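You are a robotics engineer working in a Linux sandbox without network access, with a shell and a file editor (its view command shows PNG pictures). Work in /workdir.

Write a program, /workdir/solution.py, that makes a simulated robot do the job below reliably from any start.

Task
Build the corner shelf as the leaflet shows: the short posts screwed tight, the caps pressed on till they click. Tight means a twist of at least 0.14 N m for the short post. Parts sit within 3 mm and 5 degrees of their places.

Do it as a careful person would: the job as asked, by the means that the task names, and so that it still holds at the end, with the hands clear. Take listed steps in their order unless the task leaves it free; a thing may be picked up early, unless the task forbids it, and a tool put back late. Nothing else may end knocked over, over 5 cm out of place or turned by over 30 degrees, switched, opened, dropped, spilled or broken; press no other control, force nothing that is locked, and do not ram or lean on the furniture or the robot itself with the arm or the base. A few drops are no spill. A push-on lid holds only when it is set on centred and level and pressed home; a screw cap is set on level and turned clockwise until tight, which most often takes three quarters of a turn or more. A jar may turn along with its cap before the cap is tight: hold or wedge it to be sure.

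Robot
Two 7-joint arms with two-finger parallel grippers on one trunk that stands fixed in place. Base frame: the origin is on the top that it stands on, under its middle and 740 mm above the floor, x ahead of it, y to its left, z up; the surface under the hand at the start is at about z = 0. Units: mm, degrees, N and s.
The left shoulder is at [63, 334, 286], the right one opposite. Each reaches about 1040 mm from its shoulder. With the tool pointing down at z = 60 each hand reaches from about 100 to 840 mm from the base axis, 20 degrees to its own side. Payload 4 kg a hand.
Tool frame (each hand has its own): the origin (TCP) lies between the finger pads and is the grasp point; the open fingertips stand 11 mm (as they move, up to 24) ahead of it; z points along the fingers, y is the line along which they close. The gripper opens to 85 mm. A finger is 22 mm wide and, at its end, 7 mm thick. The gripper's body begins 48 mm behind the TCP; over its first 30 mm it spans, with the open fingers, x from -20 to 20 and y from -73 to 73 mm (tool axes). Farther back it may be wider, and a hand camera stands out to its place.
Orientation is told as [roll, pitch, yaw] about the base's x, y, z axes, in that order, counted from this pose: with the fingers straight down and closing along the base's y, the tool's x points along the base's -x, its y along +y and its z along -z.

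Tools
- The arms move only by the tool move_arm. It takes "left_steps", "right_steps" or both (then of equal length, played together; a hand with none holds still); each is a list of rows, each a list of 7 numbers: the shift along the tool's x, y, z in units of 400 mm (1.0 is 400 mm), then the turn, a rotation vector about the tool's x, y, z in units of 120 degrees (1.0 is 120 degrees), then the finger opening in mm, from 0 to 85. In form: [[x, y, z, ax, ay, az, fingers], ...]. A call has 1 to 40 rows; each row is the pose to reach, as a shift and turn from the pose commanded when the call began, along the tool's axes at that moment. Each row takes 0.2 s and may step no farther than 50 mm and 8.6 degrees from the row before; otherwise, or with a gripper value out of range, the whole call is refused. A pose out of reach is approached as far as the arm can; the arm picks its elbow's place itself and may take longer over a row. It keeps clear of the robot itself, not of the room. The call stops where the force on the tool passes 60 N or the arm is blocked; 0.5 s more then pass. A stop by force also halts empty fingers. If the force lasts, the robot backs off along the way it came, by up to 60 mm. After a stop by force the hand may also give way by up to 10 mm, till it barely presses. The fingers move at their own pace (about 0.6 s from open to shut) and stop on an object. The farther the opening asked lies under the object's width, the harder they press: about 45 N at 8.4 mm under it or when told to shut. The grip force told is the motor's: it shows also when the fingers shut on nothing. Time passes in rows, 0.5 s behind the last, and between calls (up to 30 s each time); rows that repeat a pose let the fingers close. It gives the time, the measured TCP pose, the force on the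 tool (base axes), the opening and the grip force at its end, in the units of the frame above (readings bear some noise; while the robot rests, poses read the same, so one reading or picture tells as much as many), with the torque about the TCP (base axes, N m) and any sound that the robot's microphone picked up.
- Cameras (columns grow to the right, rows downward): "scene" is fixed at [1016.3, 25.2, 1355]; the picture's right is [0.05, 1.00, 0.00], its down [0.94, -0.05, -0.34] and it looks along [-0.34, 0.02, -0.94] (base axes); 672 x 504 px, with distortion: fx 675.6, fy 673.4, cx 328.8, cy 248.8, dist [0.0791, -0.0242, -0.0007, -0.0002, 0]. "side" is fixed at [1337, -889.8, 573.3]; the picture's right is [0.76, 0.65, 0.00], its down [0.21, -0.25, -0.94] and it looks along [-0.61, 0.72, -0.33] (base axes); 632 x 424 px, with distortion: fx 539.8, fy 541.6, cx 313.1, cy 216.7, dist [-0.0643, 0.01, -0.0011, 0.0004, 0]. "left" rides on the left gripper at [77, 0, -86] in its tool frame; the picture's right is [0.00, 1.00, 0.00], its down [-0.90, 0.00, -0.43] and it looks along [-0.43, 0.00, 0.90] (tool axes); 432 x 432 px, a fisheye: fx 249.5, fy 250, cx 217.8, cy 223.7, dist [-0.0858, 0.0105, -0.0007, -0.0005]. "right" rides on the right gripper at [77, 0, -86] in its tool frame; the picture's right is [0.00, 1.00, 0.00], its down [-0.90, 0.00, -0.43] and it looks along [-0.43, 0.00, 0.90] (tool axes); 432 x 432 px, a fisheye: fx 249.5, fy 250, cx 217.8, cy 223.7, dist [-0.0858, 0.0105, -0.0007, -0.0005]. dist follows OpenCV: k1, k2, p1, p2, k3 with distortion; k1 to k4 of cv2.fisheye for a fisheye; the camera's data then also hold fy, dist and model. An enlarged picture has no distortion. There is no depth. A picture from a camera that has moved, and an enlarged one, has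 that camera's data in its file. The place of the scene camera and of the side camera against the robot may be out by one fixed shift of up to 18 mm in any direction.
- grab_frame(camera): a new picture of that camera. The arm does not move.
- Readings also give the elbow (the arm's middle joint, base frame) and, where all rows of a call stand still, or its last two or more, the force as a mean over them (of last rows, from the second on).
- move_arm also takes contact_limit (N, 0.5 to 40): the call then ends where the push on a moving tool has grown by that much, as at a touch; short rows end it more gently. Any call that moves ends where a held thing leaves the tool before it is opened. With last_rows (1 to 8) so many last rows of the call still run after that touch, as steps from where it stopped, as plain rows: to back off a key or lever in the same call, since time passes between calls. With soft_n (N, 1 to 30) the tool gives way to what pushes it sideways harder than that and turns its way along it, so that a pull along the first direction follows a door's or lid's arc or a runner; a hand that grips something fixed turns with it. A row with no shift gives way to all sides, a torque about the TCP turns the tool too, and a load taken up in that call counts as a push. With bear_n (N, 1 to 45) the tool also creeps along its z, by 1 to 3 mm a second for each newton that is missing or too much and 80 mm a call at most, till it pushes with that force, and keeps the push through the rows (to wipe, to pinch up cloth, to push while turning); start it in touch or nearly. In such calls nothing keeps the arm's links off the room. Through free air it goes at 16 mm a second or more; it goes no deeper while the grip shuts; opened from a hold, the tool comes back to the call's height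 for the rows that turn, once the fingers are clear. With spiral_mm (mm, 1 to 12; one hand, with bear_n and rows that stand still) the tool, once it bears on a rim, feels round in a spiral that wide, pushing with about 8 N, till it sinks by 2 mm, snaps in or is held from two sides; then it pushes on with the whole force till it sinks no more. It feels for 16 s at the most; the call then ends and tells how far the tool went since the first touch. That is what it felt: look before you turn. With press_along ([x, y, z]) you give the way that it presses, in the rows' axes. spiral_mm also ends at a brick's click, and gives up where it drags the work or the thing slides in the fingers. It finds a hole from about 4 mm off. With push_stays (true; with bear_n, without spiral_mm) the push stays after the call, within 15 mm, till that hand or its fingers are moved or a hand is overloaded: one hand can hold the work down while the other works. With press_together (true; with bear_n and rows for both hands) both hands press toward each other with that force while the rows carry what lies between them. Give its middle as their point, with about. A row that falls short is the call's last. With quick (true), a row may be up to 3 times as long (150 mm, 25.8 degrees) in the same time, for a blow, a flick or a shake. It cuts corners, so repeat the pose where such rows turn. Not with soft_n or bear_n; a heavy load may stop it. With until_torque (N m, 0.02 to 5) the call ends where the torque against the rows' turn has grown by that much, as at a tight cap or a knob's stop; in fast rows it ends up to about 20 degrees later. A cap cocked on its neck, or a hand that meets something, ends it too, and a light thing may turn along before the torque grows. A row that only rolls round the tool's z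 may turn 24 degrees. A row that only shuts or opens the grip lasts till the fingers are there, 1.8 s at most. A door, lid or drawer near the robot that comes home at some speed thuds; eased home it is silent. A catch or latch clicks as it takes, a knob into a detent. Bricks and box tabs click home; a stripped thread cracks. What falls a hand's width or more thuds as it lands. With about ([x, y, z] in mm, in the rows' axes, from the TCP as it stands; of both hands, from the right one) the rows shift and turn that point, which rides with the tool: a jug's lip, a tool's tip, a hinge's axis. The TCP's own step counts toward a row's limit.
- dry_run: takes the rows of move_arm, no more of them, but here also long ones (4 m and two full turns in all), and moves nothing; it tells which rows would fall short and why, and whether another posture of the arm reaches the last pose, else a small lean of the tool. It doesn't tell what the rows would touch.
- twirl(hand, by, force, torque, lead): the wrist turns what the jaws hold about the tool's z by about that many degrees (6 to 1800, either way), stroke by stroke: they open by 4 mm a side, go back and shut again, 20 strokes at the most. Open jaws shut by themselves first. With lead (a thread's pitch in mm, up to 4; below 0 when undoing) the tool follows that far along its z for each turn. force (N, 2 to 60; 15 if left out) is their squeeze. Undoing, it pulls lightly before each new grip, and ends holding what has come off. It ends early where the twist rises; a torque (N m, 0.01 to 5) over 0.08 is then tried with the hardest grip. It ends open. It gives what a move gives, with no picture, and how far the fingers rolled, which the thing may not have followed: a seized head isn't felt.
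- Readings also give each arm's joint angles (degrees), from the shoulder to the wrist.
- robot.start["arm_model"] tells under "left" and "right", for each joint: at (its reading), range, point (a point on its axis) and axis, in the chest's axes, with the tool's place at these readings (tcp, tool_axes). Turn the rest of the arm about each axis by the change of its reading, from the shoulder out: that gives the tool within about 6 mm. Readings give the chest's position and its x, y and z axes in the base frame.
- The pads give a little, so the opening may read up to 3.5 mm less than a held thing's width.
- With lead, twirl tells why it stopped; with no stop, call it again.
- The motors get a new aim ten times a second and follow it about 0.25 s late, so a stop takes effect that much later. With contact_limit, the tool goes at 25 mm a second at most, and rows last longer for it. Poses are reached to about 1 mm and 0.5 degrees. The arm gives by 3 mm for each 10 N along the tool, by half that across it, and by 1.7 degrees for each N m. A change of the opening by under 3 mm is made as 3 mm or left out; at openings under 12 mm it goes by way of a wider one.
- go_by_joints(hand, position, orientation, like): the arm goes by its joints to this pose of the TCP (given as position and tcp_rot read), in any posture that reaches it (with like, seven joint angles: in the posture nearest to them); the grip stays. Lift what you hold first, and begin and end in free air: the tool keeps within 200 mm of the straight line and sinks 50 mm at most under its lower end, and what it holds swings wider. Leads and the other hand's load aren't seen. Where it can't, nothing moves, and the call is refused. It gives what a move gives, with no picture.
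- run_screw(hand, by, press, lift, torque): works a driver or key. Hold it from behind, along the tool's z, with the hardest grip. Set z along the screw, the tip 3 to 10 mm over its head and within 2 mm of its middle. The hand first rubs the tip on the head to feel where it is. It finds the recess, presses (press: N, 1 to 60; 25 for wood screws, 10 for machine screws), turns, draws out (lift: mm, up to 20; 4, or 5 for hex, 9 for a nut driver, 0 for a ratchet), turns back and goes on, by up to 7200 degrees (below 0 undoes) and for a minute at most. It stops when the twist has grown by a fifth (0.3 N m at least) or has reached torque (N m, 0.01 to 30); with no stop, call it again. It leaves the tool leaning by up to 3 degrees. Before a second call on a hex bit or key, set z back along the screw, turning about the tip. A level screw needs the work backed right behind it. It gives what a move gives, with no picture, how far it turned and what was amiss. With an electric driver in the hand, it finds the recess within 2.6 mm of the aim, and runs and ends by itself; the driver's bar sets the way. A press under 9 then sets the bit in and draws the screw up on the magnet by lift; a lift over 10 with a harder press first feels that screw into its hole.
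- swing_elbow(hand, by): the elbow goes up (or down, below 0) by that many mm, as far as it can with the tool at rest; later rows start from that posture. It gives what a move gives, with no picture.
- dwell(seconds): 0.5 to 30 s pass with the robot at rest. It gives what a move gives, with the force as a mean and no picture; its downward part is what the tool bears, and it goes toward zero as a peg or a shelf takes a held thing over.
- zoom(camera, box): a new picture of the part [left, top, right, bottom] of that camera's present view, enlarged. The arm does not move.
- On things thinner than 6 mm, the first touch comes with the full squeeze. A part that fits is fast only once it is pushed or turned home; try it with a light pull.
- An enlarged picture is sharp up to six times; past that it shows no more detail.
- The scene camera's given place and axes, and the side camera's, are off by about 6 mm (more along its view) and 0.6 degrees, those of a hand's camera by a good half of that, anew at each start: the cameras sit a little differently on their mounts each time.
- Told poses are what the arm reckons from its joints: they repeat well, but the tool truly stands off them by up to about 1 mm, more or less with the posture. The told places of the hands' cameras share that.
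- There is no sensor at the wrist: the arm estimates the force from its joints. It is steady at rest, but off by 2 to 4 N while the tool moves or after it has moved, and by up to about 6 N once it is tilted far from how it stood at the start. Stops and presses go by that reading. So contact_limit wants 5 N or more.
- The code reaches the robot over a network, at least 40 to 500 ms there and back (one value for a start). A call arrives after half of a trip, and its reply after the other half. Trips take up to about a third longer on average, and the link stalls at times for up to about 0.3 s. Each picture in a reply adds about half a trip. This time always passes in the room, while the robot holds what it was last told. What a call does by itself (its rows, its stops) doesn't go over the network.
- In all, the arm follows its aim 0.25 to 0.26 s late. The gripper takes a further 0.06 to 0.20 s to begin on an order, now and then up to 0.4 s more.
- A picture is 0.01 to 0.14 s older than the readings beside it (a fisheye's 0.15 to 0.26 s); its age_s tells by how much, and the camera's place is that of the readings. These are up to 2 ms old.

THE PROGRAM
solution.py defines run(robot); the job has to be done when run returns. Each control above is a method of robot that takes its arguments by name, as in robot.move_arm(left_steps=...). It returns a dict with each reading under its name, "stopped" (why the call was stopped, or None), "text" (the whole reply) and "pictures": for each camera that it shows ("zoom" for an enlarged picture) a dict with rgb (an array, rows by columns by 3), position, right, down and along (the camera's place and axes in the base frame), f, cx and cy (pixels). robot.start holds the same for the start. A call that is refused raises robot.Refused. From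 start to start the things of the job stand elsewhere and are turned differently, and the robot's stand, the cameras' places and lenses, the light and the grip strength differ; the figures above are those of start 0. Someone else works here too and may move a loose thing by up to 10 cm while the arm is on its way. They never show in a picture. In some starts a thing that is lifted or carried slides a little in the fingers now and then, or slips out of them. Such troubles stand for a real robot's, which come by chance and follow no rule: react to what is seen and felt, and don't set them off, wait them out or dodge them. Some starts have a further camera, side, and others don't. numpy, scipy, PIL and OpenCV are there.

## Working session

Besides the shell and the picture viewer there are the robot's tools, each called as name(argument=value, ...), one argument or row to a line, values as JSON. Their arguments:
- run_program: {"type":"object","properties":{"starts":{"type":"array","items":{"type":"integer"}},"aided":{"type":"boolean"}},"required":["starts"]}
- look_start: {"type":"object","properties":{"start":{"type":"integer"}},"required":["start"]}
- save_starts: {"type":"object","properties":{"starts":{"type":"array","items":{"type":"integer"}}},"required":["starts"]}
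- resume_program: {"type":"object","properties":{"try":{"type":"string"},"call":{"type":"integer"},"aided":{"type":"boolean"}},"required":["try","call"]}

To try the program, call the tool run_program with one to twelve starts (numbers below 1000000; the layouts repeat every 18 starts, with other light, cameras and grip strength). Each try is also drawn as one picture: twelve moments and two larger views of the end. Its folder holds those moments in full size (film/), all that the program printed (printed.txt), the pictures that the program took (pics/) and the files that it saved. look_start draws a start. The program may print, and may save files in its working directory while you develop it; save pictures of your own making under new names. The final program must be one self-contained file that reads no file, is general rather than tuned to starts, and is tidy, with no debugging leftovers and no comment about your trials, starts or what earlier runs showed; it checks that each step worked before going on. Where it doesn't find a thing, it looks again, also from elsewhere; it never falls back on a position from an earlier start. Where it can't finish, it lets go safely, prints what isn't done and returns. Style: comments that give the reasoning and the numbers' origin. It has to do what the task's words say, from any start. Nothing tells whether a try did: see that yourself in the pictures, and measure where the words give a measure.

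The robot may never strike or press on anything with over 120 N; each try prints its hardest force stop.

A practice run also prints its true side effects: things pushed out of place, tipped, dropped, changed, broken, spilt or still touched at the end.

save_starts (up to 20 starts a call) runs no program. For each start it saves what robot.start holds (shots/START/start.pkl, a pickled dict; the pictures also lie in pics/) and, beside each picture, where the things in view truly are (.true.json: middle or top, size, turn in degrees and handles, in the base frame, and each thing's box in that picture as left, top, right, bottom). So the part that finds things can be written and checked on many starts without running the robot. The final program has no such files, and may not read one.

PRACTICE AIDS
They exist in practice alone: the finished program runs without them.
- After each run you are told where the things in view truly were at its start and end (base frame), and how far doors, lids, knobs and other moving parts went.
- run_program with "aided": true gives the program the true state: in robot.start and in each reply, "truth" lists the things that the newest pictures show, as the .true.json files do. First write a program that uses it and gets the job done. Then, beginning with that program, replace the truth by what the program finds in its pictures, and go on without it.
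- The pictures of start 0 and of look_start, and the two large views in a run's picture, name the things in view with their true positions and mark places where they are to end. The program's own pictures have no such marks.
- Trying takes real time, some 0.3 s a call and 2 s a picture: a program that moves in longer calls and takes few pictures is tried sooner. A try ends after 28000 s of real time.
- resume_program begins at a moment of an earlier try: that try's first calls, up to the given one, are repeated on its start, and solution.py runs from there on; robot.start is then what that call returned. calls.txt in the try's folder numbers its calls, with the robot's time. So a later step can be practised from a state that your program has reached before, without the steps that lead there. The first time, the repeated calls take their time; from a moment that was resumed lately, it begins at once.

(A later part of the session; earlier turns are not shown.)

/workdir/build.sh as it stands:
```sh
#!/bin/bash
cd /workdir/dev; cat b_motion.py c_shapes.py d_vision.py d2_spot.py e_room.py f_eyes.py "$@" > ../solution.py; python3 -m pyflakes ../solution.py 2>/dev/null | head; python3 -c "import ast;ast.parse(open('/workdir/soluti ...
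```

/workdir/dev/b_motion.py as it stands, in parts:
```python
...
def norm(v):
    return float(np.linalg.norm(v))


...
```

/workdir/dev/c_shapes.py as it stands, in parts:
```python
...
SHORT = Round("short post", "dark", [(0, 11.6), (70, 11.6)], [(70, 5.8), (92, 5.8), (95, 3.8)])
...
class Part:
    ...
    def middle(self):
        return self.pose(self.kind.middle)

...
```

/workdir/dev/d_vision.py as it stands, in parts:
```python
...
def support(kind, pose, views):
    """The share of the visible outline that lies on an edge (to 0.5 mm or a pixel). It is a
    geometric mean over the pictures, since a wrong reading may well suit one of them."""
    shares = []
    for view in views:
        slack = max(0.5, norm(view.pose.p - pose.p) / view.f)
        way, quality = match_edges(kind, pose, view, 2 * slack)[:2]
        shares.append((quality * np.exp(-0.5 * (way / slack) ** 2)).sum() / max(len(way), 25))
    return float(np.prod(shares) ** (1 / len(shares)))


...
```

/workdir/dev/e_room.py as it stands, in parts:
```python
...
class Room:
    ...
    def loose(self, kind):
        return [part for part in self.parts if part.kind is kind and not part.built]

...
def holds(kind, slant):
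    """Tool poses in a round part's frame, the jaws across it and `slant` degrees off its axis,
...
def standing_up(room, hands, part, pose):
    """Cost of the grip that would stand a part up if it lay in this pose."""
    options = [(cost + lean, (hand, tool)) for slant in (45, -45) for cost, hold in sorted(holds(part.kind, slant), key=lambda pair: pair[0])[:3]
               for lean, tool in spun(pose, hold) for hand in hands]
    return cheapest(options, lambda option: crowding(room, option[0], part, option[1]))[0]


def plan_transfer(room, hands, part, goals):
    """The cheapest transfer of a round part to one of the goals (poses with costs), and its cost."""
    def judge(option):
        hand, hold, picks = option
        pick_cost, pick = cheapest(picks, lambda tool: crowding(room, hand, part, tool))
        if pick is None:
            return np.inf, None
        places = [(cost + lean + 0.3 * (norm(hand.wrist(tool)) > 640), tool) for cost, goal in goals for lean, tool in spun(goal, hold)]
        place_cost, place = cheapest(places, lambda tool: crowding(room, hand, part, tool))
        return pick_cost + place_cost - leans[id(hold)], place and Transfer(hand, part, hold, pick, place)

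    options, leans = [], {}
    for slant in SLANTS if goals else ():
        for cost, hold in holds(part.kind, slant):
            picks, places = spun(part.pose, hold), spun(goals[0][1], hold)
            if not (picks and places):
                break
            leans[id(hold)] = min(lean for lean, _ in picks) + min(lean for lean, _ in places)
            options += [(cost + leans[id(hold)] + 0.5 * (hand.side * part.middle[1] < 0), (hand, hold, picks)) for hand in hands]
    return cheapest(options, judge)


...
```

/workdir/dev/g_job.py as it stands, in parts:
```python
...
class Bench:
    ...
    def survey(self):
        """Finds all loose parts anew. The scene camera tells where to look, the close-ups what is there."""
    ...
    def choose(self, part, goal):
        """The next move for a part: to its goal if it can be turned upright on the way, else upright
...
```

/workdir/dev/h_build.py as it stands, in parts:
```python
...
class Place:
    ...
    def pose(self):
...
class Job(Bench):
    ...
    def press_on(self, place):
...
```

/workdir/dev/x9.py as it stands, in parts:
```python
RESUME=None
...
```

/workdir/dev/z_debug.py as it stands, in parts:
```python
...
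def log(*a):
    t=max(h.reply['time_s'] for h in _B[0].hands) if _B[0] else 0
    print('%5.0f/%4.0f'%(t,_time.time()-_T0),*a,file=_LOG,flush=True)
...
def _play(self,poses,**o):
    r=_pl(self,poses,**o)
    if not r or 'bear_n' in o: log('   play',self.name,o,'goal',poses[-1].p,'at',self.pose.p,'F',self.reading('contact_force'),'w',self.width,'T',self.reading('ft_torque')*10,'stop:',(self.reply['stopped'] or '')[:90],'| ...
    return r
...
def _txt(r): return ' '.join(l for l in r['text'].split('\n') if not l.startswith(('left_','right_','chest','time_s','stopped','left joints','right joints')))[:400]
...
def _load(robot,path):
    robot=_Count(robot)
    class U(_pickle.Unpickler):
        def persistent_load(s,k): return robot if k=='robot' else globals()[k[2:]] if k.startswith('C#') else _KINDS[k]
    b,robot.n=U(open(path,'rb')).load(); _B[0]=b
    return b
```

View /tmp/m.png

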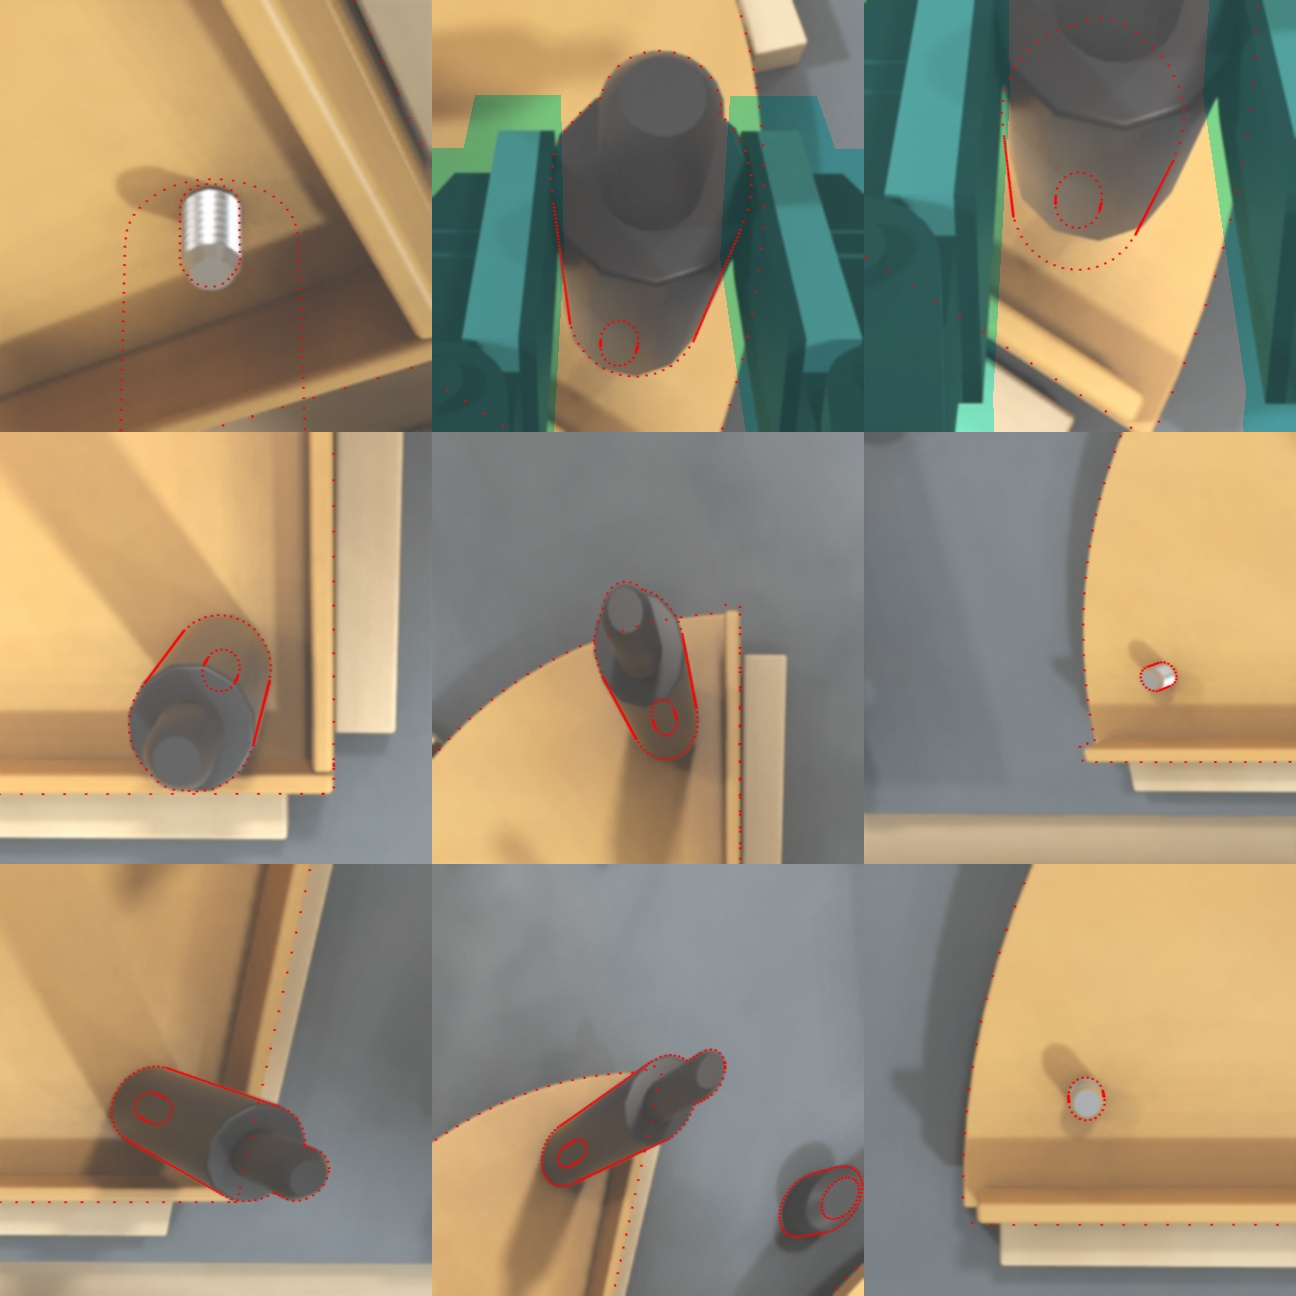

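```bash
cd /workdir && python3 - <<'E'
p='dev/e_room.py'; s=open(p).read()
s=s.replace('''for cost, hold in sorted(holds(part.kind, slant), key=lambda pair: pair[0])[:3]
''','''for cost, hold in holds(part.kind, slant)
''')
open(p,'w').write(s)
E
cat > dev/offs.py <<'E'
# offline: load a saved state with the present code
import sys,os,subprocess
os.chdir('/tmp')
src=''.join(open('/workdir/dev/'+f).read() for f in 'b_motion.py c_shapes.py d_vision.py d2_spot.py e_room.py f_eyes.py g_job.py h_build.py z_debug.py'.split())
open('/tmp/_all.py','w').write(src)
exec(compile(src,'/tmp/_all.py','exec'))
_LOG=sys.stdout
E
cat > /tmp/t.py <<'E'
exec(open('/workdir/dev/offs.py').read())
b=_load(None,'/workdir/runs/015_start1/state_p3.pkl')
b.choose(b.room.loose(SHORT)[0],b.places[3].pose)
E
python3 /tmp/t.py
cat > res.sh <<'E'
#!/bin/bash
# res.sh RUN TAG : build to resume from that state ; res.sh alone builds a fresh run
cd /workdir
if [ -n "$1" ]; then sed -i "s#^RESUME=.*#RESUME='/workdir/runs/$1/state_$2.pkl'#" dev/x9.py; grep "STATE $2 " runs/$1/log.txt; else sed -i "s#^RESUME=.*#RESUME=None#" dev/x9.py; fi
./build.sh g_job.py h_build.py z_debug.py x9.py
E
chmod +x res.sh; ./res.sh 015_start1 p3
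```

```text
  583/   8 choose [S[ 585.5 -126.1   26.9] t90 b28, P[390.  119.2  31.9] lean180 cam0] => [6.93, right P[ 562.2 -138.7   46.1] lean0 cam28 -> P[585.7 -33.1  46.2] lean0 cam-90 open 37/37, False]   (8s)
  583/ 746 STATE p3 call 178
```

resume_program(
  try="015_start1",
  call=178,
)

```text
start 1: the program crashed; ended at 1267 s after 279 calls; force stops 0; side effects: none; picture: runs/016_start1/film.png
truly, at the start (base frame, mm): holed tier middle [450.0, -190.0, 53.0], turned 90.0 degrees; holed tier middle [450.0, 320.0, 53.0], turned 90.0 degrees; long post middle [600.0, 270.0, 72.0], turned 90.0 degrees; long post middle [600.0, 335.0, 72.0], turned 90.0 degrees; long post middle [600.0, 400.0, 72.0], turned 90.0 degrees; short post middle [585.0, -126.0, 27.0], turned 118.0 degrees; post cap middle [479.0, 201.0, 24.0], turned -60.0 degrees; short post middle [650.0, -136.0, 27.0], turned 171.0 degrees; post cap middle [674.0, -55.0, 9.0], turned -153.0 degrees; short post middle [484.0, -326.0, 27.0], turned 88.0 degrees; post cap middle [491.0, -123.0, 24.0], turned 125.0 degrees; corner shelf leaflet middle [183.0, 60.0, 133.0], turned 90.0 degrees; studded bottom tier middle [450.0, 65.0, 32.0], turned 90.0 degrees; corner shelf kit board middle [495.0, 65.0, 20.0], turned 90.0 degrees
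truly, at the end (base frame, mm): holed tier middle [451.0, 66.0, 219.0], turned 90.0 degrees; holed tier middle [451.0, 66.0, 115.0], turned 90.0 degrees; long post middle [391.0, 7.0, 168.0], turned 46.0 degrees; long post middle [391.0, 122.0, 168.0], turned 57.0 degrees; long post middle [506.0, 8.0, 168.0], turned 45.0 degrees; short post middle [391.0, 122.0, 80.0], turned -41.0 degrees; post cap middle [553.0, 201.0, 24.0], turned -63.0 degrees; short post middle [392.0, 7.0, 80.0], turned -14.0 degrees; post cap middle [674.0, -55.0, 9.0], turned -153.0 degrees; short post middle [507.0, 8.0, 80.0], turned -87.0 degrees; post cap middle [491.0, -123.0, 24.0], turned 125.0 degrees; corner shelf kit board middle [495.0, 65.0, 20.0], turned 90.0 degrees; studded bottom tier middle [450.0, 66.0, 32.0], turned 90.0 degrees; corner shelf leaflet middle [183.0, 60.0, 133.0], turned 90.0 degrees; trolley kit board middle [280.0, 90.0, -180.0], turned 90.0 degrees
truly, parts that move: first panel cam turns from 0 (shut) to 170 (open) degrees: -0 at the start, -0 to -0 on the way, -0 at the end; island right top drawer slides from 0 (shut) to 351 (open) mm: 0 at the start, 0 to 0 on the way, 0 at the end
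Traceback (most recent call last):
  File "solution.py", line 1542, in run
    {SHORT:b.screw_on,HOLED:b.lay_tier,LONG:b.set_on,CAP:b.press_on}[place.kind](place)
    ~~~~~~~~~~~~~~~~~~~~~~~~~~~~~~~~~~~~~~~~~~~~~~~~~~~~~~~~~~~~~~~~~~~~~~~~~~~~^^^^^^^
  File "solution.py", line 1425, in press_on
    first = self.set_on(place)
  File "solution.py", line 1484, in g
    r=f(self,*a,**k); return r
  File "solution.py", line 1356, in set_on
    plan = self.fetch(place.kind, place.pose)
  File "solution.py", line 1260, in fetch
    self.take(plan)
    ~~~~~~~~~^^^^^^
  File "solution.py", line 1484, in g
    r=f(self,*a,**k); return r
  File "solution.py", line 1204, in take
    self.approach(hand, part, plan.pick, plan.pick_opening)
    ~~~~~~~~~~~~~^^^^^^^^^^^^^^^^^^^^^^^^^^^^^^^^^^^^^^^^^^
  File "solution.py", line 1484, in g
    r=f(self,*a,**k); return r
  File "solution.py", line 1192, in approach
    raise Mishap(f"a {kind.name} is no longer where it was")
<run_path>.Mishap: a cap is no longer where it was
```

```bash
cd /workdir && grep -v " choose " runs/016_start1/log.txt | sed 's/stopped in row [0-9]* ([a-z]* hand): //; s/the force on the tool changed by as much as was asked; the.*/touch/' | cut -c1-230
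```

```text
  583/ 687 STATE p3 call 178
  602/ 709 inspect [right, [ 585.5 -126.1   26.9], 25] => [S[ 585.5 -126.2   27. ] t90 b28]  #1 (14s)
  625/ 733 approach [right, S[ 585.2 -126.5   27. ] t90 b28, P[ 562.1 -138.7   46.2] lean0 cam28, 37.20] => None S[ 585.2 -126.5   27. ] t90 b28 #2 (15s)
  628/ 736 take [right P[ 562.1 -138.7   46.2] lean0 cam28 -> P[585.7 -33.1  46.2] lean0 cam-90 open 37/37] => None (23.1, array([17.2, 43.9, -6.2, 84.3,  5.4, 52.1,  3.2]))  (18s)
  634/ 745 look_in_hand [right] => 0.88 (array([-21.2,   0.1,  19.4]), array([57.3, -0.1, -0.3])) #3 (3s)
  639/ 751    play right {'contact_limit': 5.0} goal [585.7 -33.4  42.3] at [585.9 -33.3  47.4] F [1.4 1.1 1.2] w 23.1 T [-1.   0.2  1.5] stop: touch
  642/ 754 set_down [right P[ 562.1 -138.7   46.2] lean0 cam28 -> P[585.7 -33.1  46.2] lean0 cam-90 open 37/37] => None S[585.9 -59.5  28.1] t90 b-90  (18s)
  650/ 765 inspect [right, [585.9 -59.5  28.1], 25] => [S[585.4 -59.6  27. ] t90 b-90]  #4 (10s)
  670/ 784 approach [right, S[585.4 -59.3  27. ] t90 b-90, P[585.4 -62.   42. ] lean45 cam90, 37.20] => None S[585.4 -59.3  27. ] t90 b-90 #5 (19s)
  673/ 789 take [right P[585.4 -62.   42. ] lean45 cam90 -> P[402.8 111.7  81.9] lean45 cam-29 open 37/37] => None (23.7, array([-18. ,  61. , -42.7,  87.8, -14. ,  36.1,  96.7]))  (24s)
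  682/ 800 look_in_hand [right] => 0.86 (array([24.8,  0.2, 45.1]), array([-40.9,  -0.2, -40.1])) #6 (3s)
  684/ 803 peg [0.5 0.5 0. ] 0.8606559619655045
  691/ 813    play right {'contact_limit': 5.0} goal [403.1 112.   77. ] at [402.8 112.4  86.8] F [0.1 0.2 0.5] w 23.7 T [-1.9 -2.6  2.2] stop: touch
  691/ 813 foot [-0.6 -0.   5.6]
  694/ 816 set_on [short post] => right  #7 (129s)
  707/ 826 approach [right, S[389.9 119.8  85.3] t0 b-131, P[389.8 119.8 108.6] lean0 cam-30, 37] => None S[389.9 119.8  85.3] t0 b-131 #8 (10s)
  707/ 918    twirl {'hand': 'right', 'by': 1800, 'force': 20, 'torque': 0.2, 'lead': 1.25} -> [389.1, 120.5, 107.1] [0.01, -0.15, -0.04] stop: None | fingers rolled: 830.0 strokes: 6
  768/1014    twirl {'hand': 'right', 'by': 1800, 'force': 20, 'torque': 0.2, 'lead': 1.25} -> [388.3, 120.7, 106.0] [0.0, 0.05, 0.08] stop: the twist at the wrist rose to the torque asked for | fingers rolled: 579.0 strokes: 6
  830/1033    twirl {'hand': 'right', 'by': 30, 'force': 20, 'torque': 0.25, 'lead': 1.25} -> [389.5, 120.9, 106.4] [0.03, -0.03, 0.02] stop: the twist at the wrist rose to the torque asked for | fingers rolled: 2.0 strokes: 2
  842/1033 sank [ 0.2  0.7 -2.1]
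  854/1048 review [right] => [[0.75, [ 1.4  2.4 -0.5], [ 0.  -0.1  0.1]], [0.31, [-0.1  0.3  1.4], 0.23], [0.50, [ 1.2 -0.2  0.9], 1.07], [0.58, [1.  0.9 1. ], 1.17]]  #9 (12s)
  854/1048 STATE p4 call 252
  872/1065 review [left] => [[0.87, [1.  0.1 0.5], [-0. -0. -0.]], [0.31, [0.1 0.5 1.5], 0.56], [0.29, [ 0.6 -0.1  1.3], 0.68], [0.44, [-0.   1.1  0.9], 0.60]]  #10 (14s)
  884/1078 tier [365.7 234.5  40.7] [-0.2  0.   0. ] 0.8036543524114798
  899/1091 approach [left, H[437.3 306.8  49.5] t0 b0, P[437.7 237.2  76.6] lean0 cam0, 19.00] => None H[437.3 306.8  49.5] t0 b0 #11 (12s)
  903/1097 take [left P[437.7 237.2  76.6] lean0 cam0 -> P[438.9 -16.3 137.5] lean0 cam1 open 19/19] => None (4.7, array([ 13. ,  25.8,  -0.8, 113.6,   0.4,  40.6, -13.8]))  (18s)
  907/1108 look_in_hand [left] => 0.00 (array([-71.1,   3.5,  36. ]), array([ -0.1,  -0.2, -57.3])) #12 (6s)
  918/1126    play left {'contact_limit': 5.0} goal [437.9 -16.2 134.1] at [437.8 -16.2 138.5] F [-0.8  0.1 -0.4] w 4.7 T [-1.8 -1.5  1.3] stop: touch
  918/1126 tier foot [-0.3 -0.4  1.1]
  931/1148 review [left] => [[0.90, [0.5 0.3 0.6], [ 0.  -0.1 -0.4]]]  #13 (14s)
  931/1148 STATE p5 call 306
  945/1160 inspect [left, [597.2 277.3  71.9], 25] => [L[600.3 270.   72.2] t0 b-122]  #14 (11s)
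  961/1173 approach [left, L[600.3 270.6  72.2] t0 b-141, P[600.3 270.   92.3] lean0 cam-136, 37.80] => None L[600.3 270.6  72.2] t0 b-141 #15 (12s)
  964/1179 take [left P[600.3 270.   92.3] lean0 cam-136 -> P[393.1   7.  187.9] lean0 cam-180 open 38/38] => None (23.1, array([ -8.7,  44. , -27. ,  79.5,  21. ,  61.6, 114.3]))  (18s)
  970/1186 look_in_hand [left] => 0.61 (array([ 0.2, -0.2, 76.7]), array([  0.7,   0.1, -57.3])) #16 (3s)
  972/1189 peg [-1.   0.1 -0. ] 0.6246947403434759
  981/1200    play left {'contact_limit': 5.0} goal [393.6   6.6 184.7] at [393.6   7.3 188.4] F [-1.   0.3  2.3] w 23.1 T [ 0.1 -1.9  1.9] stop: touch
  981/1200 foot [0.1 0.1 0.5]
  984/1204 set_on [long post] => left  #17 (57s)
  984/1204 STATE p6 call 333
 1003/1219 inspect [left, [598.8 401.3  72. ], 25] => [L[600.6 400.5  72.2] t0 b-139]  #18 (14s)
 1024/1233 approach [left, L[599.9 400.4  72.2] t0 b-141, P[600.6 400.5  92.4] lean0 cam-135, 37.80] => None L[599.9 400.4  72.2] t0 b-141 #19 (14s)
 1027/1239 take [left P[600.6 400.5  92.4] lean0 cam-135 -> P[508.1   7.2 188.2] lean0 cam-180 open 38/38] => None (23.1, array([-25.3,  45.3, -32.6,  79.4,  25.4,  62.6, 123.3]))  (20s)
 1033/1247 look_in_hand [left] => 0.53 (array([-1. ,  0. , 77.2]), array([  0.6,   0. , -57.3])) #20 (3s)
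 1035/1250 peg [-1.3  0.7 -0. ] 0.5690936098385387
 1044/1262    play left {'contact_limit': 5.0} goal [506.9   7.9 184.8] at [507.5   8.  189. ] F [-0.3  1.6  0.9] w 23.1 T [-2.9 -0.8  1.1] stop: touch
 1044/1262 foot [0.6 0.1 0.2]
 1047/1266 set_on [long post] => left  #21 (61s)
 1047/1266 STATE p7 call 362
 1065/1279 inspect [left, [598.8 329.3  72. ], 25] => [L[600.7 335.7  72.2] t0 b-39]  #22 (13s)
 1086/1293 approach [left, L[600.4 335.6  72.2] t0 b29, P[600.7 335.7  92.4] lean0 cam-147, 37.80] => None L[600.4 335.6  72.2] t0 b29 #23 (14s)
 1090/1298 take [left P[600.7 335.7  92.4] lean0 cam-147 -> P[392.9 122.  188. ] lean0 cam-180 open 38/38] => None (23.9, array([-21. ,  46.3, -38.2,  80.3,  30.4,  63.7, 124.7]))  (19s)
 1094/1304 look_in_hand [left] => 0.81 (array([ 0.2, -0. , 76.8]), array([  0.5,   0. , -57.3])) #24 (2s)
 1096/1306 peg [-1.2  0.4 -0. ] 0.5669494741592359
 1106/1315    play left {'contact_limit': 5.0} goal [393.7 123.3 183.6] at [392.3 122.9 188.6] F [-1.4 -0.6  1.1] w 23.9 T [ 0.1 -2.5  3.4] stop: touch
 1106/1315 foot [-0.3  0.5  0.5]
 1109/1319 set_on [long post] => left  #25 (54s)
 1109/1319 STATE p8 call 391
 1128/1336 review [right] => [[0.88, [-1.  -0.7 -0. ], [-0.   0.1  0.1]], [0.54, [-0.4 -0.1  1.1], 0.08], [0.50, [-0.6  0.6  0.3], 0.20], [0.60, [-1.5  0.4  0.4], 0.16]]  #26 (11s)
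 1140/1346 tier [ 365.3 -275.7   41.6] [-0.4  0.5  0.1] 0.7903922545002287
 1155/1356 approach [right, H[ 436.7 -203.5   49.1] t0 b0, P[ 437.7 -272.7   76.8] lean1 cam0, 19.00] => None H[ 436.7 -203.5   49.1] t0 b0 #27 (10s)
 1158/1361 take [right P[ 437.7 -272.7   76.8] lean1 cam0 -> P[437.8 -16.8 242.1] lean0 cam1 open 19/19] => None (4.7, array([  9.2,  25.2,   0.7, 114.9,   0.1,  39.9,  -8.7]))  (15s)
 1164/1371 look_in_hand [right] => 0.00 (array([-72.3,   2.7,  35.6]), array([  0.2,  -0.6, -57.3])) #28 (5s)
 1174/1383    play right {'contact_limit': 5.0} goal [438.3 -16.7 237.8] at [438.  -16.6 241.9] F [0.8 0.5 0.9] w 4.7 T [1.2 2.4 1.4] stop: touch
 1174/1383 tier foot [ 0.1  0.3 -0.1]
 1188/1397 review [right] => [[0.85, [ 0.8  0.1 -0.3], [-0.1 -0.2 -0.1]]]  #29 (11s)
 1188/1397 STATE p9 call 446
 1234/1492 inspect [left, [479.7 201.   24.3], 25] => [C[479.5 201.4  24.3] t0 b120]  #30 (11s)
 1266/1539 approach [left, C[479.4 201.4  24.3] t0 b-132, P[479.5 201.4  41.3] lean0 cam1, 40] => RAISED  #31 (24s)
 1266/1539 take [left P[479.5 201.4  41.3] lean0 cam1 -> P[537.3 156.3  41.4] lean0 cam45 open 40/40] => RAISED   (24s)
 1266/1539 set_on [cap] => RAISED   (142s)
```

```bash
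cd /workdir && grep " choose " runs/016_start1/log.txt | tail -4 | cut -c1-230; cd runs/016_start1/dbg && python3 - <<'E'
import cv2,numpy as np
a=cv2.imread('012_look_in_hand.jpg'); r=cv2.imread('029_review.jpg')
cv2.imwrite('/tmp/m.png',np.vstack([a,r[:,:1296],r[:,1296:]]))
E
```

```text
 1188/1412 choose [C[674.  -55.    9.7] t0 b-31, P[392.4   6.4 214.9] lean180 cam0] => [3.36, right P[674.  -55.   26.8] lean0 cam-1 -> P[585.7 -59.6  41.4] lean0 cam75 open 40/40, False]   (14s)
 1188/1434 choose [C[479.7 201.   24.3] t0 b-156, P[392.4   6.4 214.9] lean180 cam0] => [3.16, left P[479.7 201.   41.3] lean0 cam2 -> P[537.3 156.3  41.4] lean0 cam45 open 40/40, False]   (22s)
 1188/1458 choose [C[ 491.1 -123.    24.1] t0 b-25, P[392.4   6.4 214.9] lean180 cam0] => [3.36, right P[ 491.1 -123.    41.2] lean0 cam-120 -> P[585.7 -59.6  41.4] lean0 cam75 open 40/40, False]   (24s)
 1234/1515 choose [C[479.5 201.4  24.3] t0 b120, P[392.4   6.4 214.9] lean180 cam0] => [3.16, left P[479.5 201.4  41.3] lean0 cam1 -> P[537.3 156.3  41.4] lean0 cam45 open 40/40, False]   (23s)
```

View /tmp/m.png

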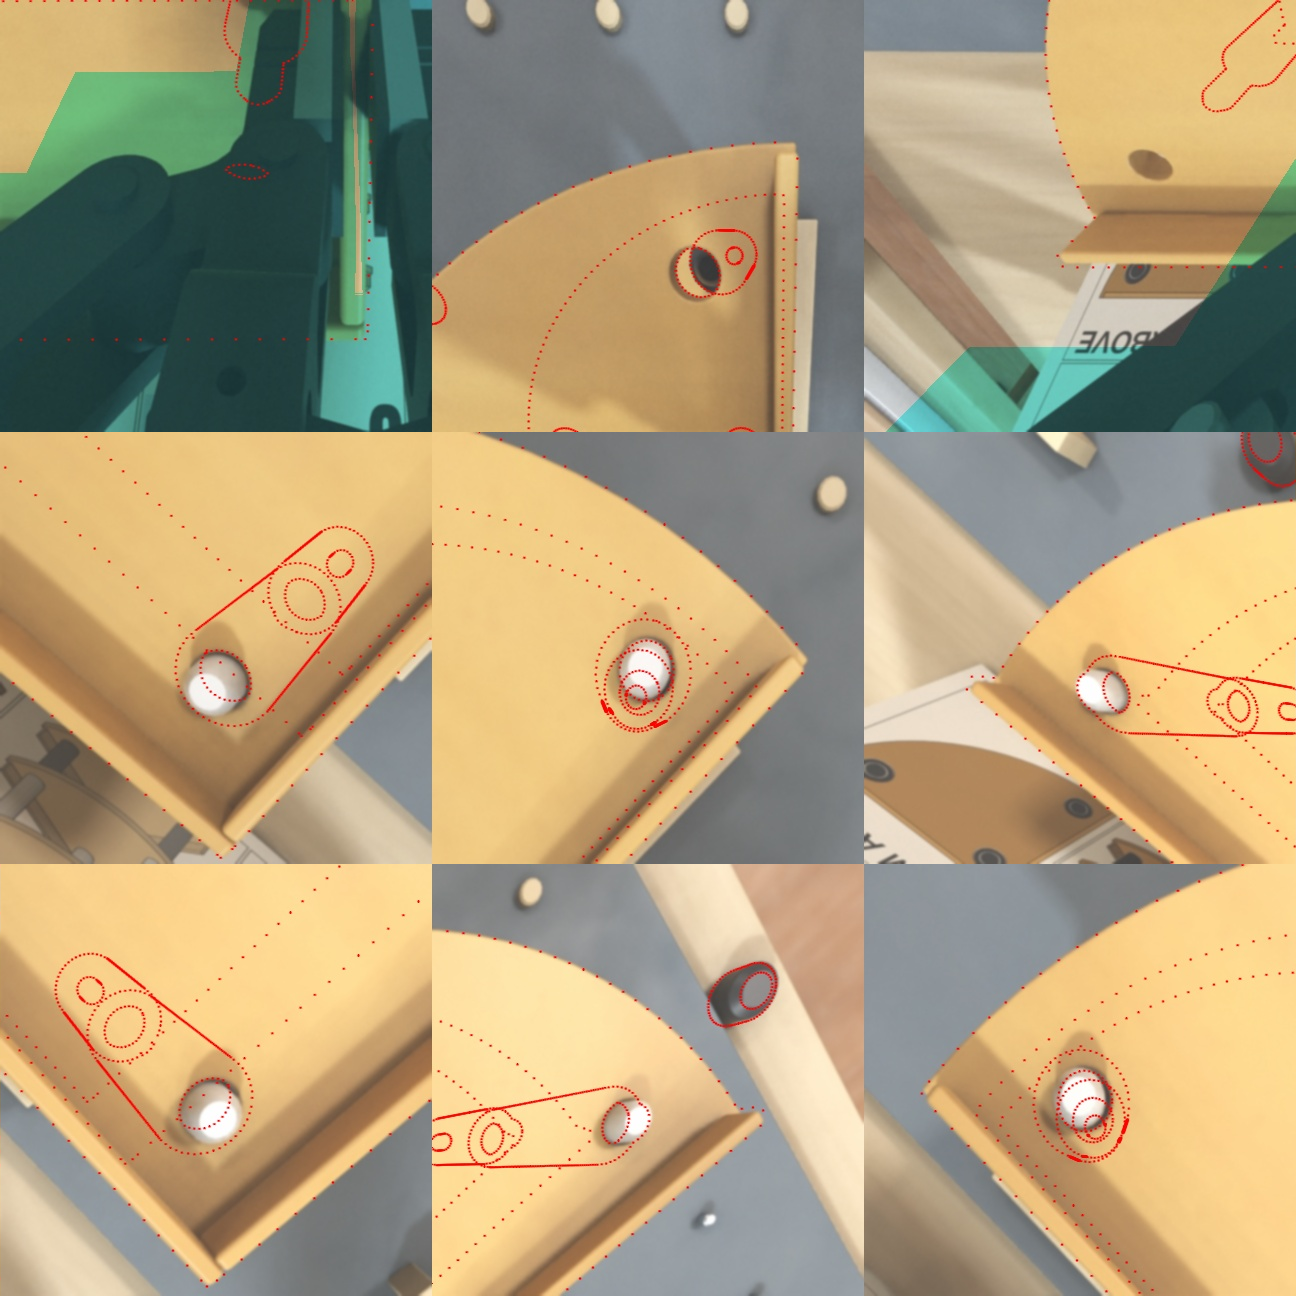

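```bash
cd /workdir && python3 - <<'E'
p='dev/d_vision.py'; s=open(p).read()
s=s.replace('''        shares.append((quality * np.exp(-0.5 * (way / slack) ** 2)).sum() / max(len(way), 25))
    return float(np.prod(shares) ** (1 / len(shares)))''','''        if len(way) > 10 or isinstance(kind, Round):
            shares.append((quality * np.exp(-0.5 * (way / slack) ** 2)).sum() / max(len(way), 25))
    return float(np.prod(shares) ** (1 / len(shares))) if shares else 0.0''')
open(p,'w').write(s)
E
cat > dev/x10.py <<'E'
def run(robot):
    b=_load(robot,'/workdir/runs/016_start1/state_p9.pkl')
    b.room.parts=[p for p in b.room.parts if p.built or p.middle[1]<100]
    for k in (10,11):
        b.press_on(b.places[k])
    log(b.hands[0].reply['text'][-300:])
    b.survey()
E
./build.sh g_job.py h_build.py z_debug.py x10.py
```

```text
(no output)
```

resume_program(
  try="016_start1",
  call=446,
)

```text
start 1: the program ran to its end; ended at 1405 s after 108 calls; force stops 0; side effects: none; picture: runs/017_start1/film.png
truly, at the start (base frame, mm): holed tier middle [450.0, -190.0, 53.0], turned 90.0 degrees; holed tier middle [450.0, 320.0, 53.0], turned 90.0 degrees; long post middle [600.0, 270.0, 72.0], turned 90.0 degrees; long post middle [600.0, 335.0, 72.0], turned 90.0 degrees; long post middle [600.0, 400.0, 72.0], turned 90.0 degrees; short post middle [585.0, -126.0, 27.0], turned 118.0 degrees; post cap middle [479.0, 201.0, 24.0], turned -60.0 degrees; short post middle [650.0, -136.0, 27.0], turned 171.0 degrees; post cap middle [674.0, -55.0, 9.0], turned -153.0 degrees; short post middle [484.0, -326.0, 27.0], turned 88.0 degrees; post cap middle [491.0, -123.0, 24.0], turned 125.0 degrees; corner shelf leaflet middle [183.0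, 60.0, 133.0], turned 90.0 degrees; studded bottom tier middle [450.0, 65.0, 32.0], turned 90.0 degrees; corner shelf kit board middle [495.0, 65.0, 20.0], turned 90.0 degrees
truly, at the end (base frame, mm): holed tier middle [451.0, 67.0, 219.0], turned 90.0 degrees; holed tier middle [451.0, 66.0, 115.0], turned 90.0 degrees; long post middle [392.0, 7.0, 168.0], turned 46.0 degrees; long post middle [391.0, 122.0, 168.0], turned 52.0 degrees; long post middle [507.0, 8.0, 168.0], turned 45.0 degrees; short post middle [391.0, 122.0, 80.0], turned -41.0 degrees; post cap middle [479.0, 201.0, 24.0], turned -60.0 degrees; short post middle [392.0, 7.0, 80.0], turned -14.0 degrees; post cap middle [507.0, 8.0, 225.0], turned 125.0 degrees; short post middle [507.0, 8.0, 80.0], turned -87.0 degrees; post cap middle [391.0, 122.0, 225.0], turned 76.0 degrees; corner shelf kit board middle [495.0, 65.0, 20.0], turned 90.0 degrees; studded bottom tier middle [450.0, 66.0, 32.0], turned 91.0 degrees; corner shelf leaflet middle [183.0, 60.0, 133.0], turned 90.0 degrees; trolley kit board middle [280.0, 90.0, -180.0], turned 90.0 degrees
truly, parts that move: first panel cam turns from 0 (shut) to 170 (open) degrees: -0 at the start, -0 to -0 on the way, -0 at the end; island right top drawer slides from 0 (shut) to 351 (open) mm: 0 at the start, 0 to 0 on the way, 0 at the end
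```

```bash
cd /workdir && cat > lg.sh <<'E'
#!/bin/bash
# lg.sh RUN [width]: compact log
grep -v " choose " /workdir/runs/$1*/log.txt | sed 's/stopped in row [0-9]* ([a-z]* hand): //; s/the force on the tool changed by as much as was asked; the.*/touch/; s/^ *\([0-9]*\)\/ *[0-9]* /\1 /; s/  */ /g; s/\[ /[/g' | cut -c1-${2:-200}
E
chmod +x lg.sh; ./lg.sh 017 330 | grep -v "^chest\|^right_\|^left_" | head -50
```

```text
1207 inspect [right, [674. -55. 9.7], 25] => [C[674.3 -55.3 9.7] t0 b-155] #1 (15s)
1224 approach [right, C[674.1 -55.3 9.7] t0 b-162, P[674.3 -55.3 30.8] lean0 cam-7, 40] => None C[674.1 -55.3 9.7] t0 b-162 #2 (13s)
1228 take [right P[674.3 -55.3 30.8] lean0 cam-7 -> P[507.3 7.2 245.3] lean0 cam-90 open 40/40] => None (26.0, array([23.8, 62.6, -1.3, 45.7, 1.8, 71.5, -32.1])) (17s)
1234 look_in_hand [right] => 0.88 (array([-0.2, 0.2, 30. ]), array([0.5, 0. , -57.3])) #3 (3s)
1236 peg [0.3 -0.6 0. ] 0.43244841515320837
1244 play right {'contact_limit': 5.0} goal [507.7 6.9 240.9] at [507.7 7. 247.7] F [1. 1.2 1.9] w 26.0 T [-0.9 0.8 0.7] stop: touch
1244 foot [-0.1 0.4 2.3]
1247 set_on [cap] => right #4 (71s)
1256 play right {'contact_limit': 5.0} goal [506.7 7.7 252. ] at [507.2 7.6 258.9] F [1.3 2.2 1.5] w 0.0 T [-4.1 1.1 2.6] stop: touch
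1256 cap top [-0.2 0.4 1.4]
1258 play right {'bear_n': 10, 'press_along': [-0.0, 0.001745328365898309, 0.9999984769132877]} goal [507.2 7.6 258.9] at [508.2 8.5 258.5] F [-0.5 0.6 10.1] w 0.0 T [-2.4 -1.5 0.4] stop: | 
1258 cap top [0.8 1.3 1. ]
1258 SOUND move_arm [('heard', 'snap')]
1260 play right {'bear_n': 20, 'press_along': [-0.0, 0.001745328365898309, 0.9999984769132877]} goal [508.2 8.5 258.5] at [508.5 8.6 257.3] F [0.1 0.7 19.1] w 0.0 T [-2.8 0.1 0.9] stop: | heard: snap
1260 cap top [1.1 1.4 -0.2]
1262 play right {'bear_n': 30, 'press_along': [0.0034906514152237313, 0.0069812177657347626, 0.9999695385116512]} goal [508.5 8.6 257.3] at [510.1 9.5 257.1] F [-0.7 -0.2 28.8] w 0.0 T [-2.4 0.8 0.7] stop: | 
1262 cap top [2.7 2.3 -0.4]
1264 play right {'bear_n': 45, 'press_along': [0.008726535498373931, 0.01396164870210047, 0.9998644507850625]} goal [510.1 9.5 257.1] at [511.2 9.9 256.7] F [-1. -1.2 45.2] w 0.0 T [-2.2 1.7 1.3] stop: | 
1264 cap top [3.8 2.7 -0.8]
1279 review [right] => [[0.83, [1.1 -0.5 -0.2], [-0. -0.1 0.5]], [0.74, [-0.6 0.2 0.8], 0.39]] #5 (16s)
1295 inspect [right, [491.1 -123. 24.1], 25] => [C[491.1 -122.9 24.1] t0 b-6] #6 (14s)
1317 approach [right, C[491. -122.8 24.1] t0 b123, P[491.1 -122.9 45.2] lean0 cam-121, 40] => None C[491. -122.8 24.1] t0 b123 #7 (19s)
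1320 take [right P[491.1 -122.9 45.2] lean0 cam-121 -> P[391.2 121.1 244.6] lean0 cam-179 open 40/40] => None (25.5, array([46.2, 40.8, 32.8, 98.3, -28.2, 49.5, -122.1])) (24s)
1333 look_in_hand [right] => 0.88 (array([0.1, 0.2, 29.3]), array([-0.1, 0. , -57.3])) #8 (2s)
1335 peg [0. 0. 0.] 0.0
1335 SOUND move_arm [('heard', 'snap')]
1337 SOUND move_arm [('heard', 'pop')]
1343 play right {'contact_limit': 5.0} goal [394.9 122.6 271.2] at [390.9 120.9 241.2] F [0.1 -0.5 2.5] w 25.2 T [1.7 -0.6 1.3] stop: touch
1343 foot [-0.5 0. -2.7]
1346 set_on [cap] => right #9 (91s)
1355 play right {'contact_limit': 5.0} goal [390.7 122. 246.2] at [391. 121.7 258.6] F [0.2 0.4 1.8] w 0.0 T [-0.1 -0.1 0. ] stop: touch
1355 cap top [-0.3 0.6 1.8]
1357 play right {'bear_n': 10, 'press_along': [-0.001745328365898309, 0.0017453257076118663, 0.9999969538288953]} goal [391. 121.7 258.6] at [391.2 122. 258.2] F [0.1 0.5 9.4] w 0.0 T [-0.5 -0.1 0.3] stop: | 
1357 cap top [-0.1 0.9 1.4]
1357 SOUND move_arm [('heard', 'snap')]
1359 play right {'bear_n': 20, 'press_along': [0.001745328365898309, -0.0034906460986589448, 0.9999923845803574]} goal [391.2 122. 258.2] at [391.4 122.5 257.1] F [0.6 -1. 19.2] w 0.0 T [-0.9 0.7 1.1] stop: | heard: snap
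1359 cap top [0.1 1.4 0.3]
1361 play right {'bear_n': 30, 'press_along': [0.00523596383141958, -0.008726415877184503, 0.9999482158335473]} goal [391.4 122.5 257.1] at [392.2 123.9 256.9] F [1.2 -1.5 30.6] w 0.0 T [-1.3 2.2 -0.1] stop: | 
1361 cap top [0.9 2.8 0.1]
1363 play right {'bear_n': 45, 'press_along': [0.010471784116245794, -0.015706456069646366, 0.9998218086114921]} goal [392.2 123.9 256.9] at [392.4 125.4 256.8] F [1.4 -2.6 45.3] w 0.0 T [-1.9 2.4 -0.7] stop: | 
1363 cap top [1.1 4.3 -0. ]
1377 review [right] => [[0.82, [-1.2 1.5 -0.3], [0.1 -0.1 -0.6]], [0.75, [-0.1 -0. 0.3], 0.32], [0.58, [-0.4 -0.1 0.6], 0.30]] #10 (14s)
1377 [-0.55, 1.05, 1.41]
1404 inspect [left, [481.7 201.1 28.7]] => [C[479.3 201.4 24.3] t0 b-24] #11 (18s)
1404 survey [] => None [B[438.7 53.2 32. ] t0 b1, H[438.2 52.5 111.2] t0 b0, H[437.9 53.6 214.9] t0 b0, S[392.9 7. 80.8] t1 b-135, S[508.2 7.8 81.1] t1 b171, S[391.8 122.4 80.3] t1 b-117, L[391.9 6.2 168.8] t0 b-178, L[506.6 7.4 168.1] t0 b-162, L[390.4 121.6 168.1] t0 b-65, C[507.1 8. 224.6] t0 b-167, C[391. 122.2 224.2] t0 b-1
```

```bash
cd /workdir && python3 - <<'E'
p='/workdir/dev/z_debug.py'; s=open(p).read()
s=s.replace("    if not r or 'bear_n' in o: log(","    if not r or 'bear_n' in o or _txt(self.reply).strip() or norm(self.pose.p-self.aim.p)>3: log(")
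s=s.replace("log('   play',self.name,o,","log('   play',self.name,{k:v for k,v in o.items() if k!='press_along'},len(poses),")
open(p,'w').write(s)
E
./build.sh g_job.py h_build.py z_debug.py x10.py; awk '$2>1319 && $2<1345' runs/017_start1/calls.txt
```

```text
510 1320.3 s move_arm
511 1326.7 s move_arm
512 1331.3 s move_arm
513 1332.7 s dwell
514 1333.1 s zoom
515 1334.6 s dwell
516 1335.1 s zoom
517 1337.2 s move_arm
518 1338.5 s move_arm
519 1339.6 s move_arm
520 1343.2 s move_arm
521 1344.5 s move_arm
```

resume_program(
  try="016_start1",
  call=446,
)

```text
start 1: the program ran to its end; ended at 1414 s after 109 calls; force stops 0; side effects: none; picture: runs/018_start1/film.png
truly, at the start (base frame, mm): holed tier middle [450.0, -190.0, 53.0], turned 90.0 degrees; holed tier middle [450.0, 320.0, 53.0], turned 90.0 degrees; long post middle [600.0, 270.0, 72.0], turned 90.0 degrees; long post middle [600.0, 335.0, 72.0], turned 90.0 degrees; long post middle [600.0, 400.0, 72.0], turned 90.0 degrees; short post middle [585.0, -126.0, 27.0], turned 118.0 degrees; post cap middle [479.0, 201.0, 24.0], turned -60.0 degrees; short post middle [650.0, -136.0, 27.0], turned 171.0 degrees; post cap middle [674.0, -55.0, 9.0], turned -153.0 degrees; short post middle [484.0, -326.0, 27.0], turned 88.0 degrees; post cap middle [491.0, -123.0, 24.0], turned 125.0 degrees; corner shelf leaflet middle [183.0, 60.0, 133.0], turned 90.0 degrees; studded bottom tier middle [450.0, 65.0, 32.0], turned 90.0 degrees; corner shelf kit board middle [495.0, 65.0, 20.0], turned 90.0 degrees
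truly, at the end (base frame, mm): holed tier middle [442.0, 70.0, 227.0], turned 94.0 degrees; holed tier middle [452.0, 64.0, 115.0], turned 91.0 degrees; long post middle [391.0, 5.0, 168.0], turned 46.0 degrees; long post middle [386.0, 121.0, 169.0], turned 60.0 degrees; long post middle [507.0, 15.0, 184.0], turned 45.0 degrees; short post middle [392.0, 120.0, 80.0], turned -41.0 degrees; post cap middle [479.0, 201.0, 24.0], turned -60.0 degrees; short post middle [393.0, 5.0, 80.0], turned -14.0 degrees; post cap middle [501.0, 15.0, 241.0], turned 120.0 degrees; short post middle [508.0, 6.0, 80.0], turned -87.0 degrees; post cap middle [380.0, 122.0, 225.0], turned 77.0 degrees; corner shelf kit board middle [495.0, 65.0, 20.0], turned 90.0 degrees; studded bottom tier middle [451.0, 65.0, 32.0], turned 91.0 degrees; corner shelf leaflet middle [183.0, 60.0, 133.0], turned 90.0 degrees; trolley kit board middle [280.0, 90.0, -180.0], turned 90.0 degrees
```

```bash
cd /workdir && ./lg.sh 018 400 | grep -v "^chest\|^right_\|^left_\|bear_n\|cap top" | head -40 | cut -c1-420
```

```text
1207 inspect [right, [674. -55. 9.7], 25] => [C[674.1 -55.4 9.7] t0 b-36] #1 (16s)
1225 approach [right, C[674. -55.5 9.7] t0 b124, P[674.1 -55.4 30.8] lean0 cam-1, 40] => None C[674. -55.5 9.7] t0 b124 #2 (12s)
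1228 take [right P[674.1 -55.4 30.8] lean0 cam-1 -> P[507.3 7.2 245.3] lean0 cam-90 open 40/40] => None (26.0, array([23.2, 62.4, -2.5, 46.3, 2.5, 71. , -26.4])) (16s)
1235 look_in_hand [right] => 0.86 (array([-0.4, 0.2, 30.4]), array([0.4, 0. , -57.3])) #3 (3s)
1237 peg [0. -0.6 0. ] 0.45420463996365834
1245 play right {'contact_limit': 5.0} 13 goal [506.8 6.7 241.5] at [507. 6.9 248.2] F [-0.3 0.7 1.8] w 26.0 T [-0.4 -0.6 2.5] stop: touch
1245 foot [-0.6 0.6 2.5]
1248 set_on [cap] => right #4 (74s)
1258 play right {'contact_limit': 5.0} 11 goal [506.2 7.3 251.8] at [506.7 7. 258.8] F [-0.2 0.6 1.6] w 0.0 T [-0.8 0.8 1.1] stop: touch
1262 SOUND move_arm [('heard', 'snap')]
1267 play right {} 6 goal [509.8 9.4 296.8] at [507.3 7.2 264.7] F [1. 1. -0.5] w 0.0 T [-0.7 0.3 0.6] stop: | 
1273 play right {} 24 goal [438.6 -58.9 415.2] at [439.5 -58.3 386.7] F [1.3 1.3 0.7] w 0.0 T [0.2 1.4 -1.3] stop: | 
1278 play right {} 7 goal [333.6 46.1 415.2] at [335. 47. 387.6] F [1.4 -1.1 -0.3] w 0.0 T [1.2 1. -0.4] stop: | 
1280 review [right] => [[0.79, [1. -0.6 0. ], [-0. -0. 0.5]], [0.74, [-0.6 0.4 1. ], 0.36]] #5 (15s)
1291 play right {} 15 goal [398.1 -141. 146. ] at [389.6 -145.6 120.1] F [1. 1. 1.1] w 0.0 T [-0.7 -0.4 1.4] stop: | 
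1295 play right {} 6 goal [480.2 -223.1 146. ] at [472. -227.8 118.8] F [-1.1 -1. -0.4] w 0.0 T [2.8 -2.6 0.2] stop: | 
1296 inspect [right, [491.1 -123. 24.1], 25] => [C[491. -123. 24.1] t0 b-15] #6 (15s)
1305 play right {} 1 goal [480.2 -223.1 146. ] at [472. -227.6 118.9] F [-1. -0.8 -0.3] w 40.0 T [2.6 -2.3 0.2] stop: | 
1311 play right {} 26 goal [491. -123. 90.2] at [481.2 -128.8 61.1] F [0.5 1.4 1.1] w 40.0 T [-2.3 -0.2 1. ] stop: | 
1314 play right {} 4 goal [490.8 -122.6 65.2] at [480.9 -129.4 38.2] F [-1. -2. 6.5] w 40.0 T [1.9 -2.4 1.1] stop: | 
1316 play right {} 1 goal [499.9 -116.2 92.5] at [490.5 -121.4 63.7] F [1.7 -0.3 -0.6] w 40.0 T [1.3 2.7 -0.1] stop: | 
1317 play right {} 1 goal [500.2 -117.4 94. ] at [490.3 -122.9 64. ] F [0.6 0.9 -1.2] w 40.0 T [-0.2 0.5 -0.4] stop: | 
1319 play right {'contact_limit': 10} 6 goal [500.2 -117.4 74. ] at [489.8 -123.8 44.2] F [1.5 -1.1 -0.1] w 40.0 T [2.3 1.5 1.4] stop: | 
1319 approach [right, C[490.8 -122.6 24.1] t0 b125, P[491. -123. 45.2] lean0 cam-121, 40] => None C[490.8 -122.6 24.1] t0 b125 #7 (21s)
1320 play right {} 1 goal [500.2 -117.4 74. ] at [490. -123.8 44.3] F [1.5 -1. 0.2] w 25.5 T [2.2 1.6 1.4] stop: | 
1322 play right {} 4 goal [500.2 -117.4 114. ] at [491.6 -122.4 84.8] F [1.2 -0.9 -1.7] w 25.5 T [2.4 1.3 -0.2] stop: | 
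1322 take [right P[491. -123. 45.2] lean0 cam-121 -> P[391.2 121. 244.7] lean0 cam-179 open 40/40] => None (25.5, array([46.1, 40.7, 32.5, 98.3, -27.7, 49.3, -122.5])) (27s)
1333 play right {} 46 goal [391.2 121. 293.7] at [388.8 119.7 263.2] F [1.1 -0.9 -0.3] w 25.5 T [1.4 -0.1 0.2] stop: | 
1334 look_in_hand [right] => 0.86 (array([-1. , 0.2, 28.7]), array([0. , 0. , -57.3])) #8 (3s)
1336 peg [-0.5 0.6 -0. ] 0.32552579593450004
1336 SOUND move_arm [('heard', 'snap')]
1339 play right {} 5 goal [390.3 120.8 256.4] at [388.4 121.4 239.5] F [0.7 1.4 19.3] w 25.2 T [1.9 -0.8 0.5] stop: | heard: snap
1340 play right {} 1 goal [391.8 120.2 273.4] at [388.2 118.7 241.2] F [0.2 2.4 -2.8] w 25.2 T [2.6 1.7 2. ] stop: | 
1341 play right {} 1 goal [393.2 122.1 288.7] at [390.5 120.2 257. ] F [0.9 0.1 -2.5] w 25.2 T [2.7 0.5 0.9] stop: | 
1343 play right {'contact_limit': 5.0} 13 goal [393.2 122.1 271.7] at [390.8 120.9 255.7] F [0.6 -0.8 1.6] w 25.2 T [0.4 -0.6 0.7] stop: touch
1343 foot [0.5 0.1 12.3]
1343 SOUND move_arm [('heard', 'pop')]
1351 foot [-3.6 -1.1 -2.1]
1355 set_on [cap] => right #9 (126s)
1364 play right {'contact_limit': 5.0} 11 goal [388.5 119.4 247.2] at [388.6 119.7 259.5] F [0.5 -0.1 1. ] w 0.0 T [-0.7 -0.8 1.6] stop: touch
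```

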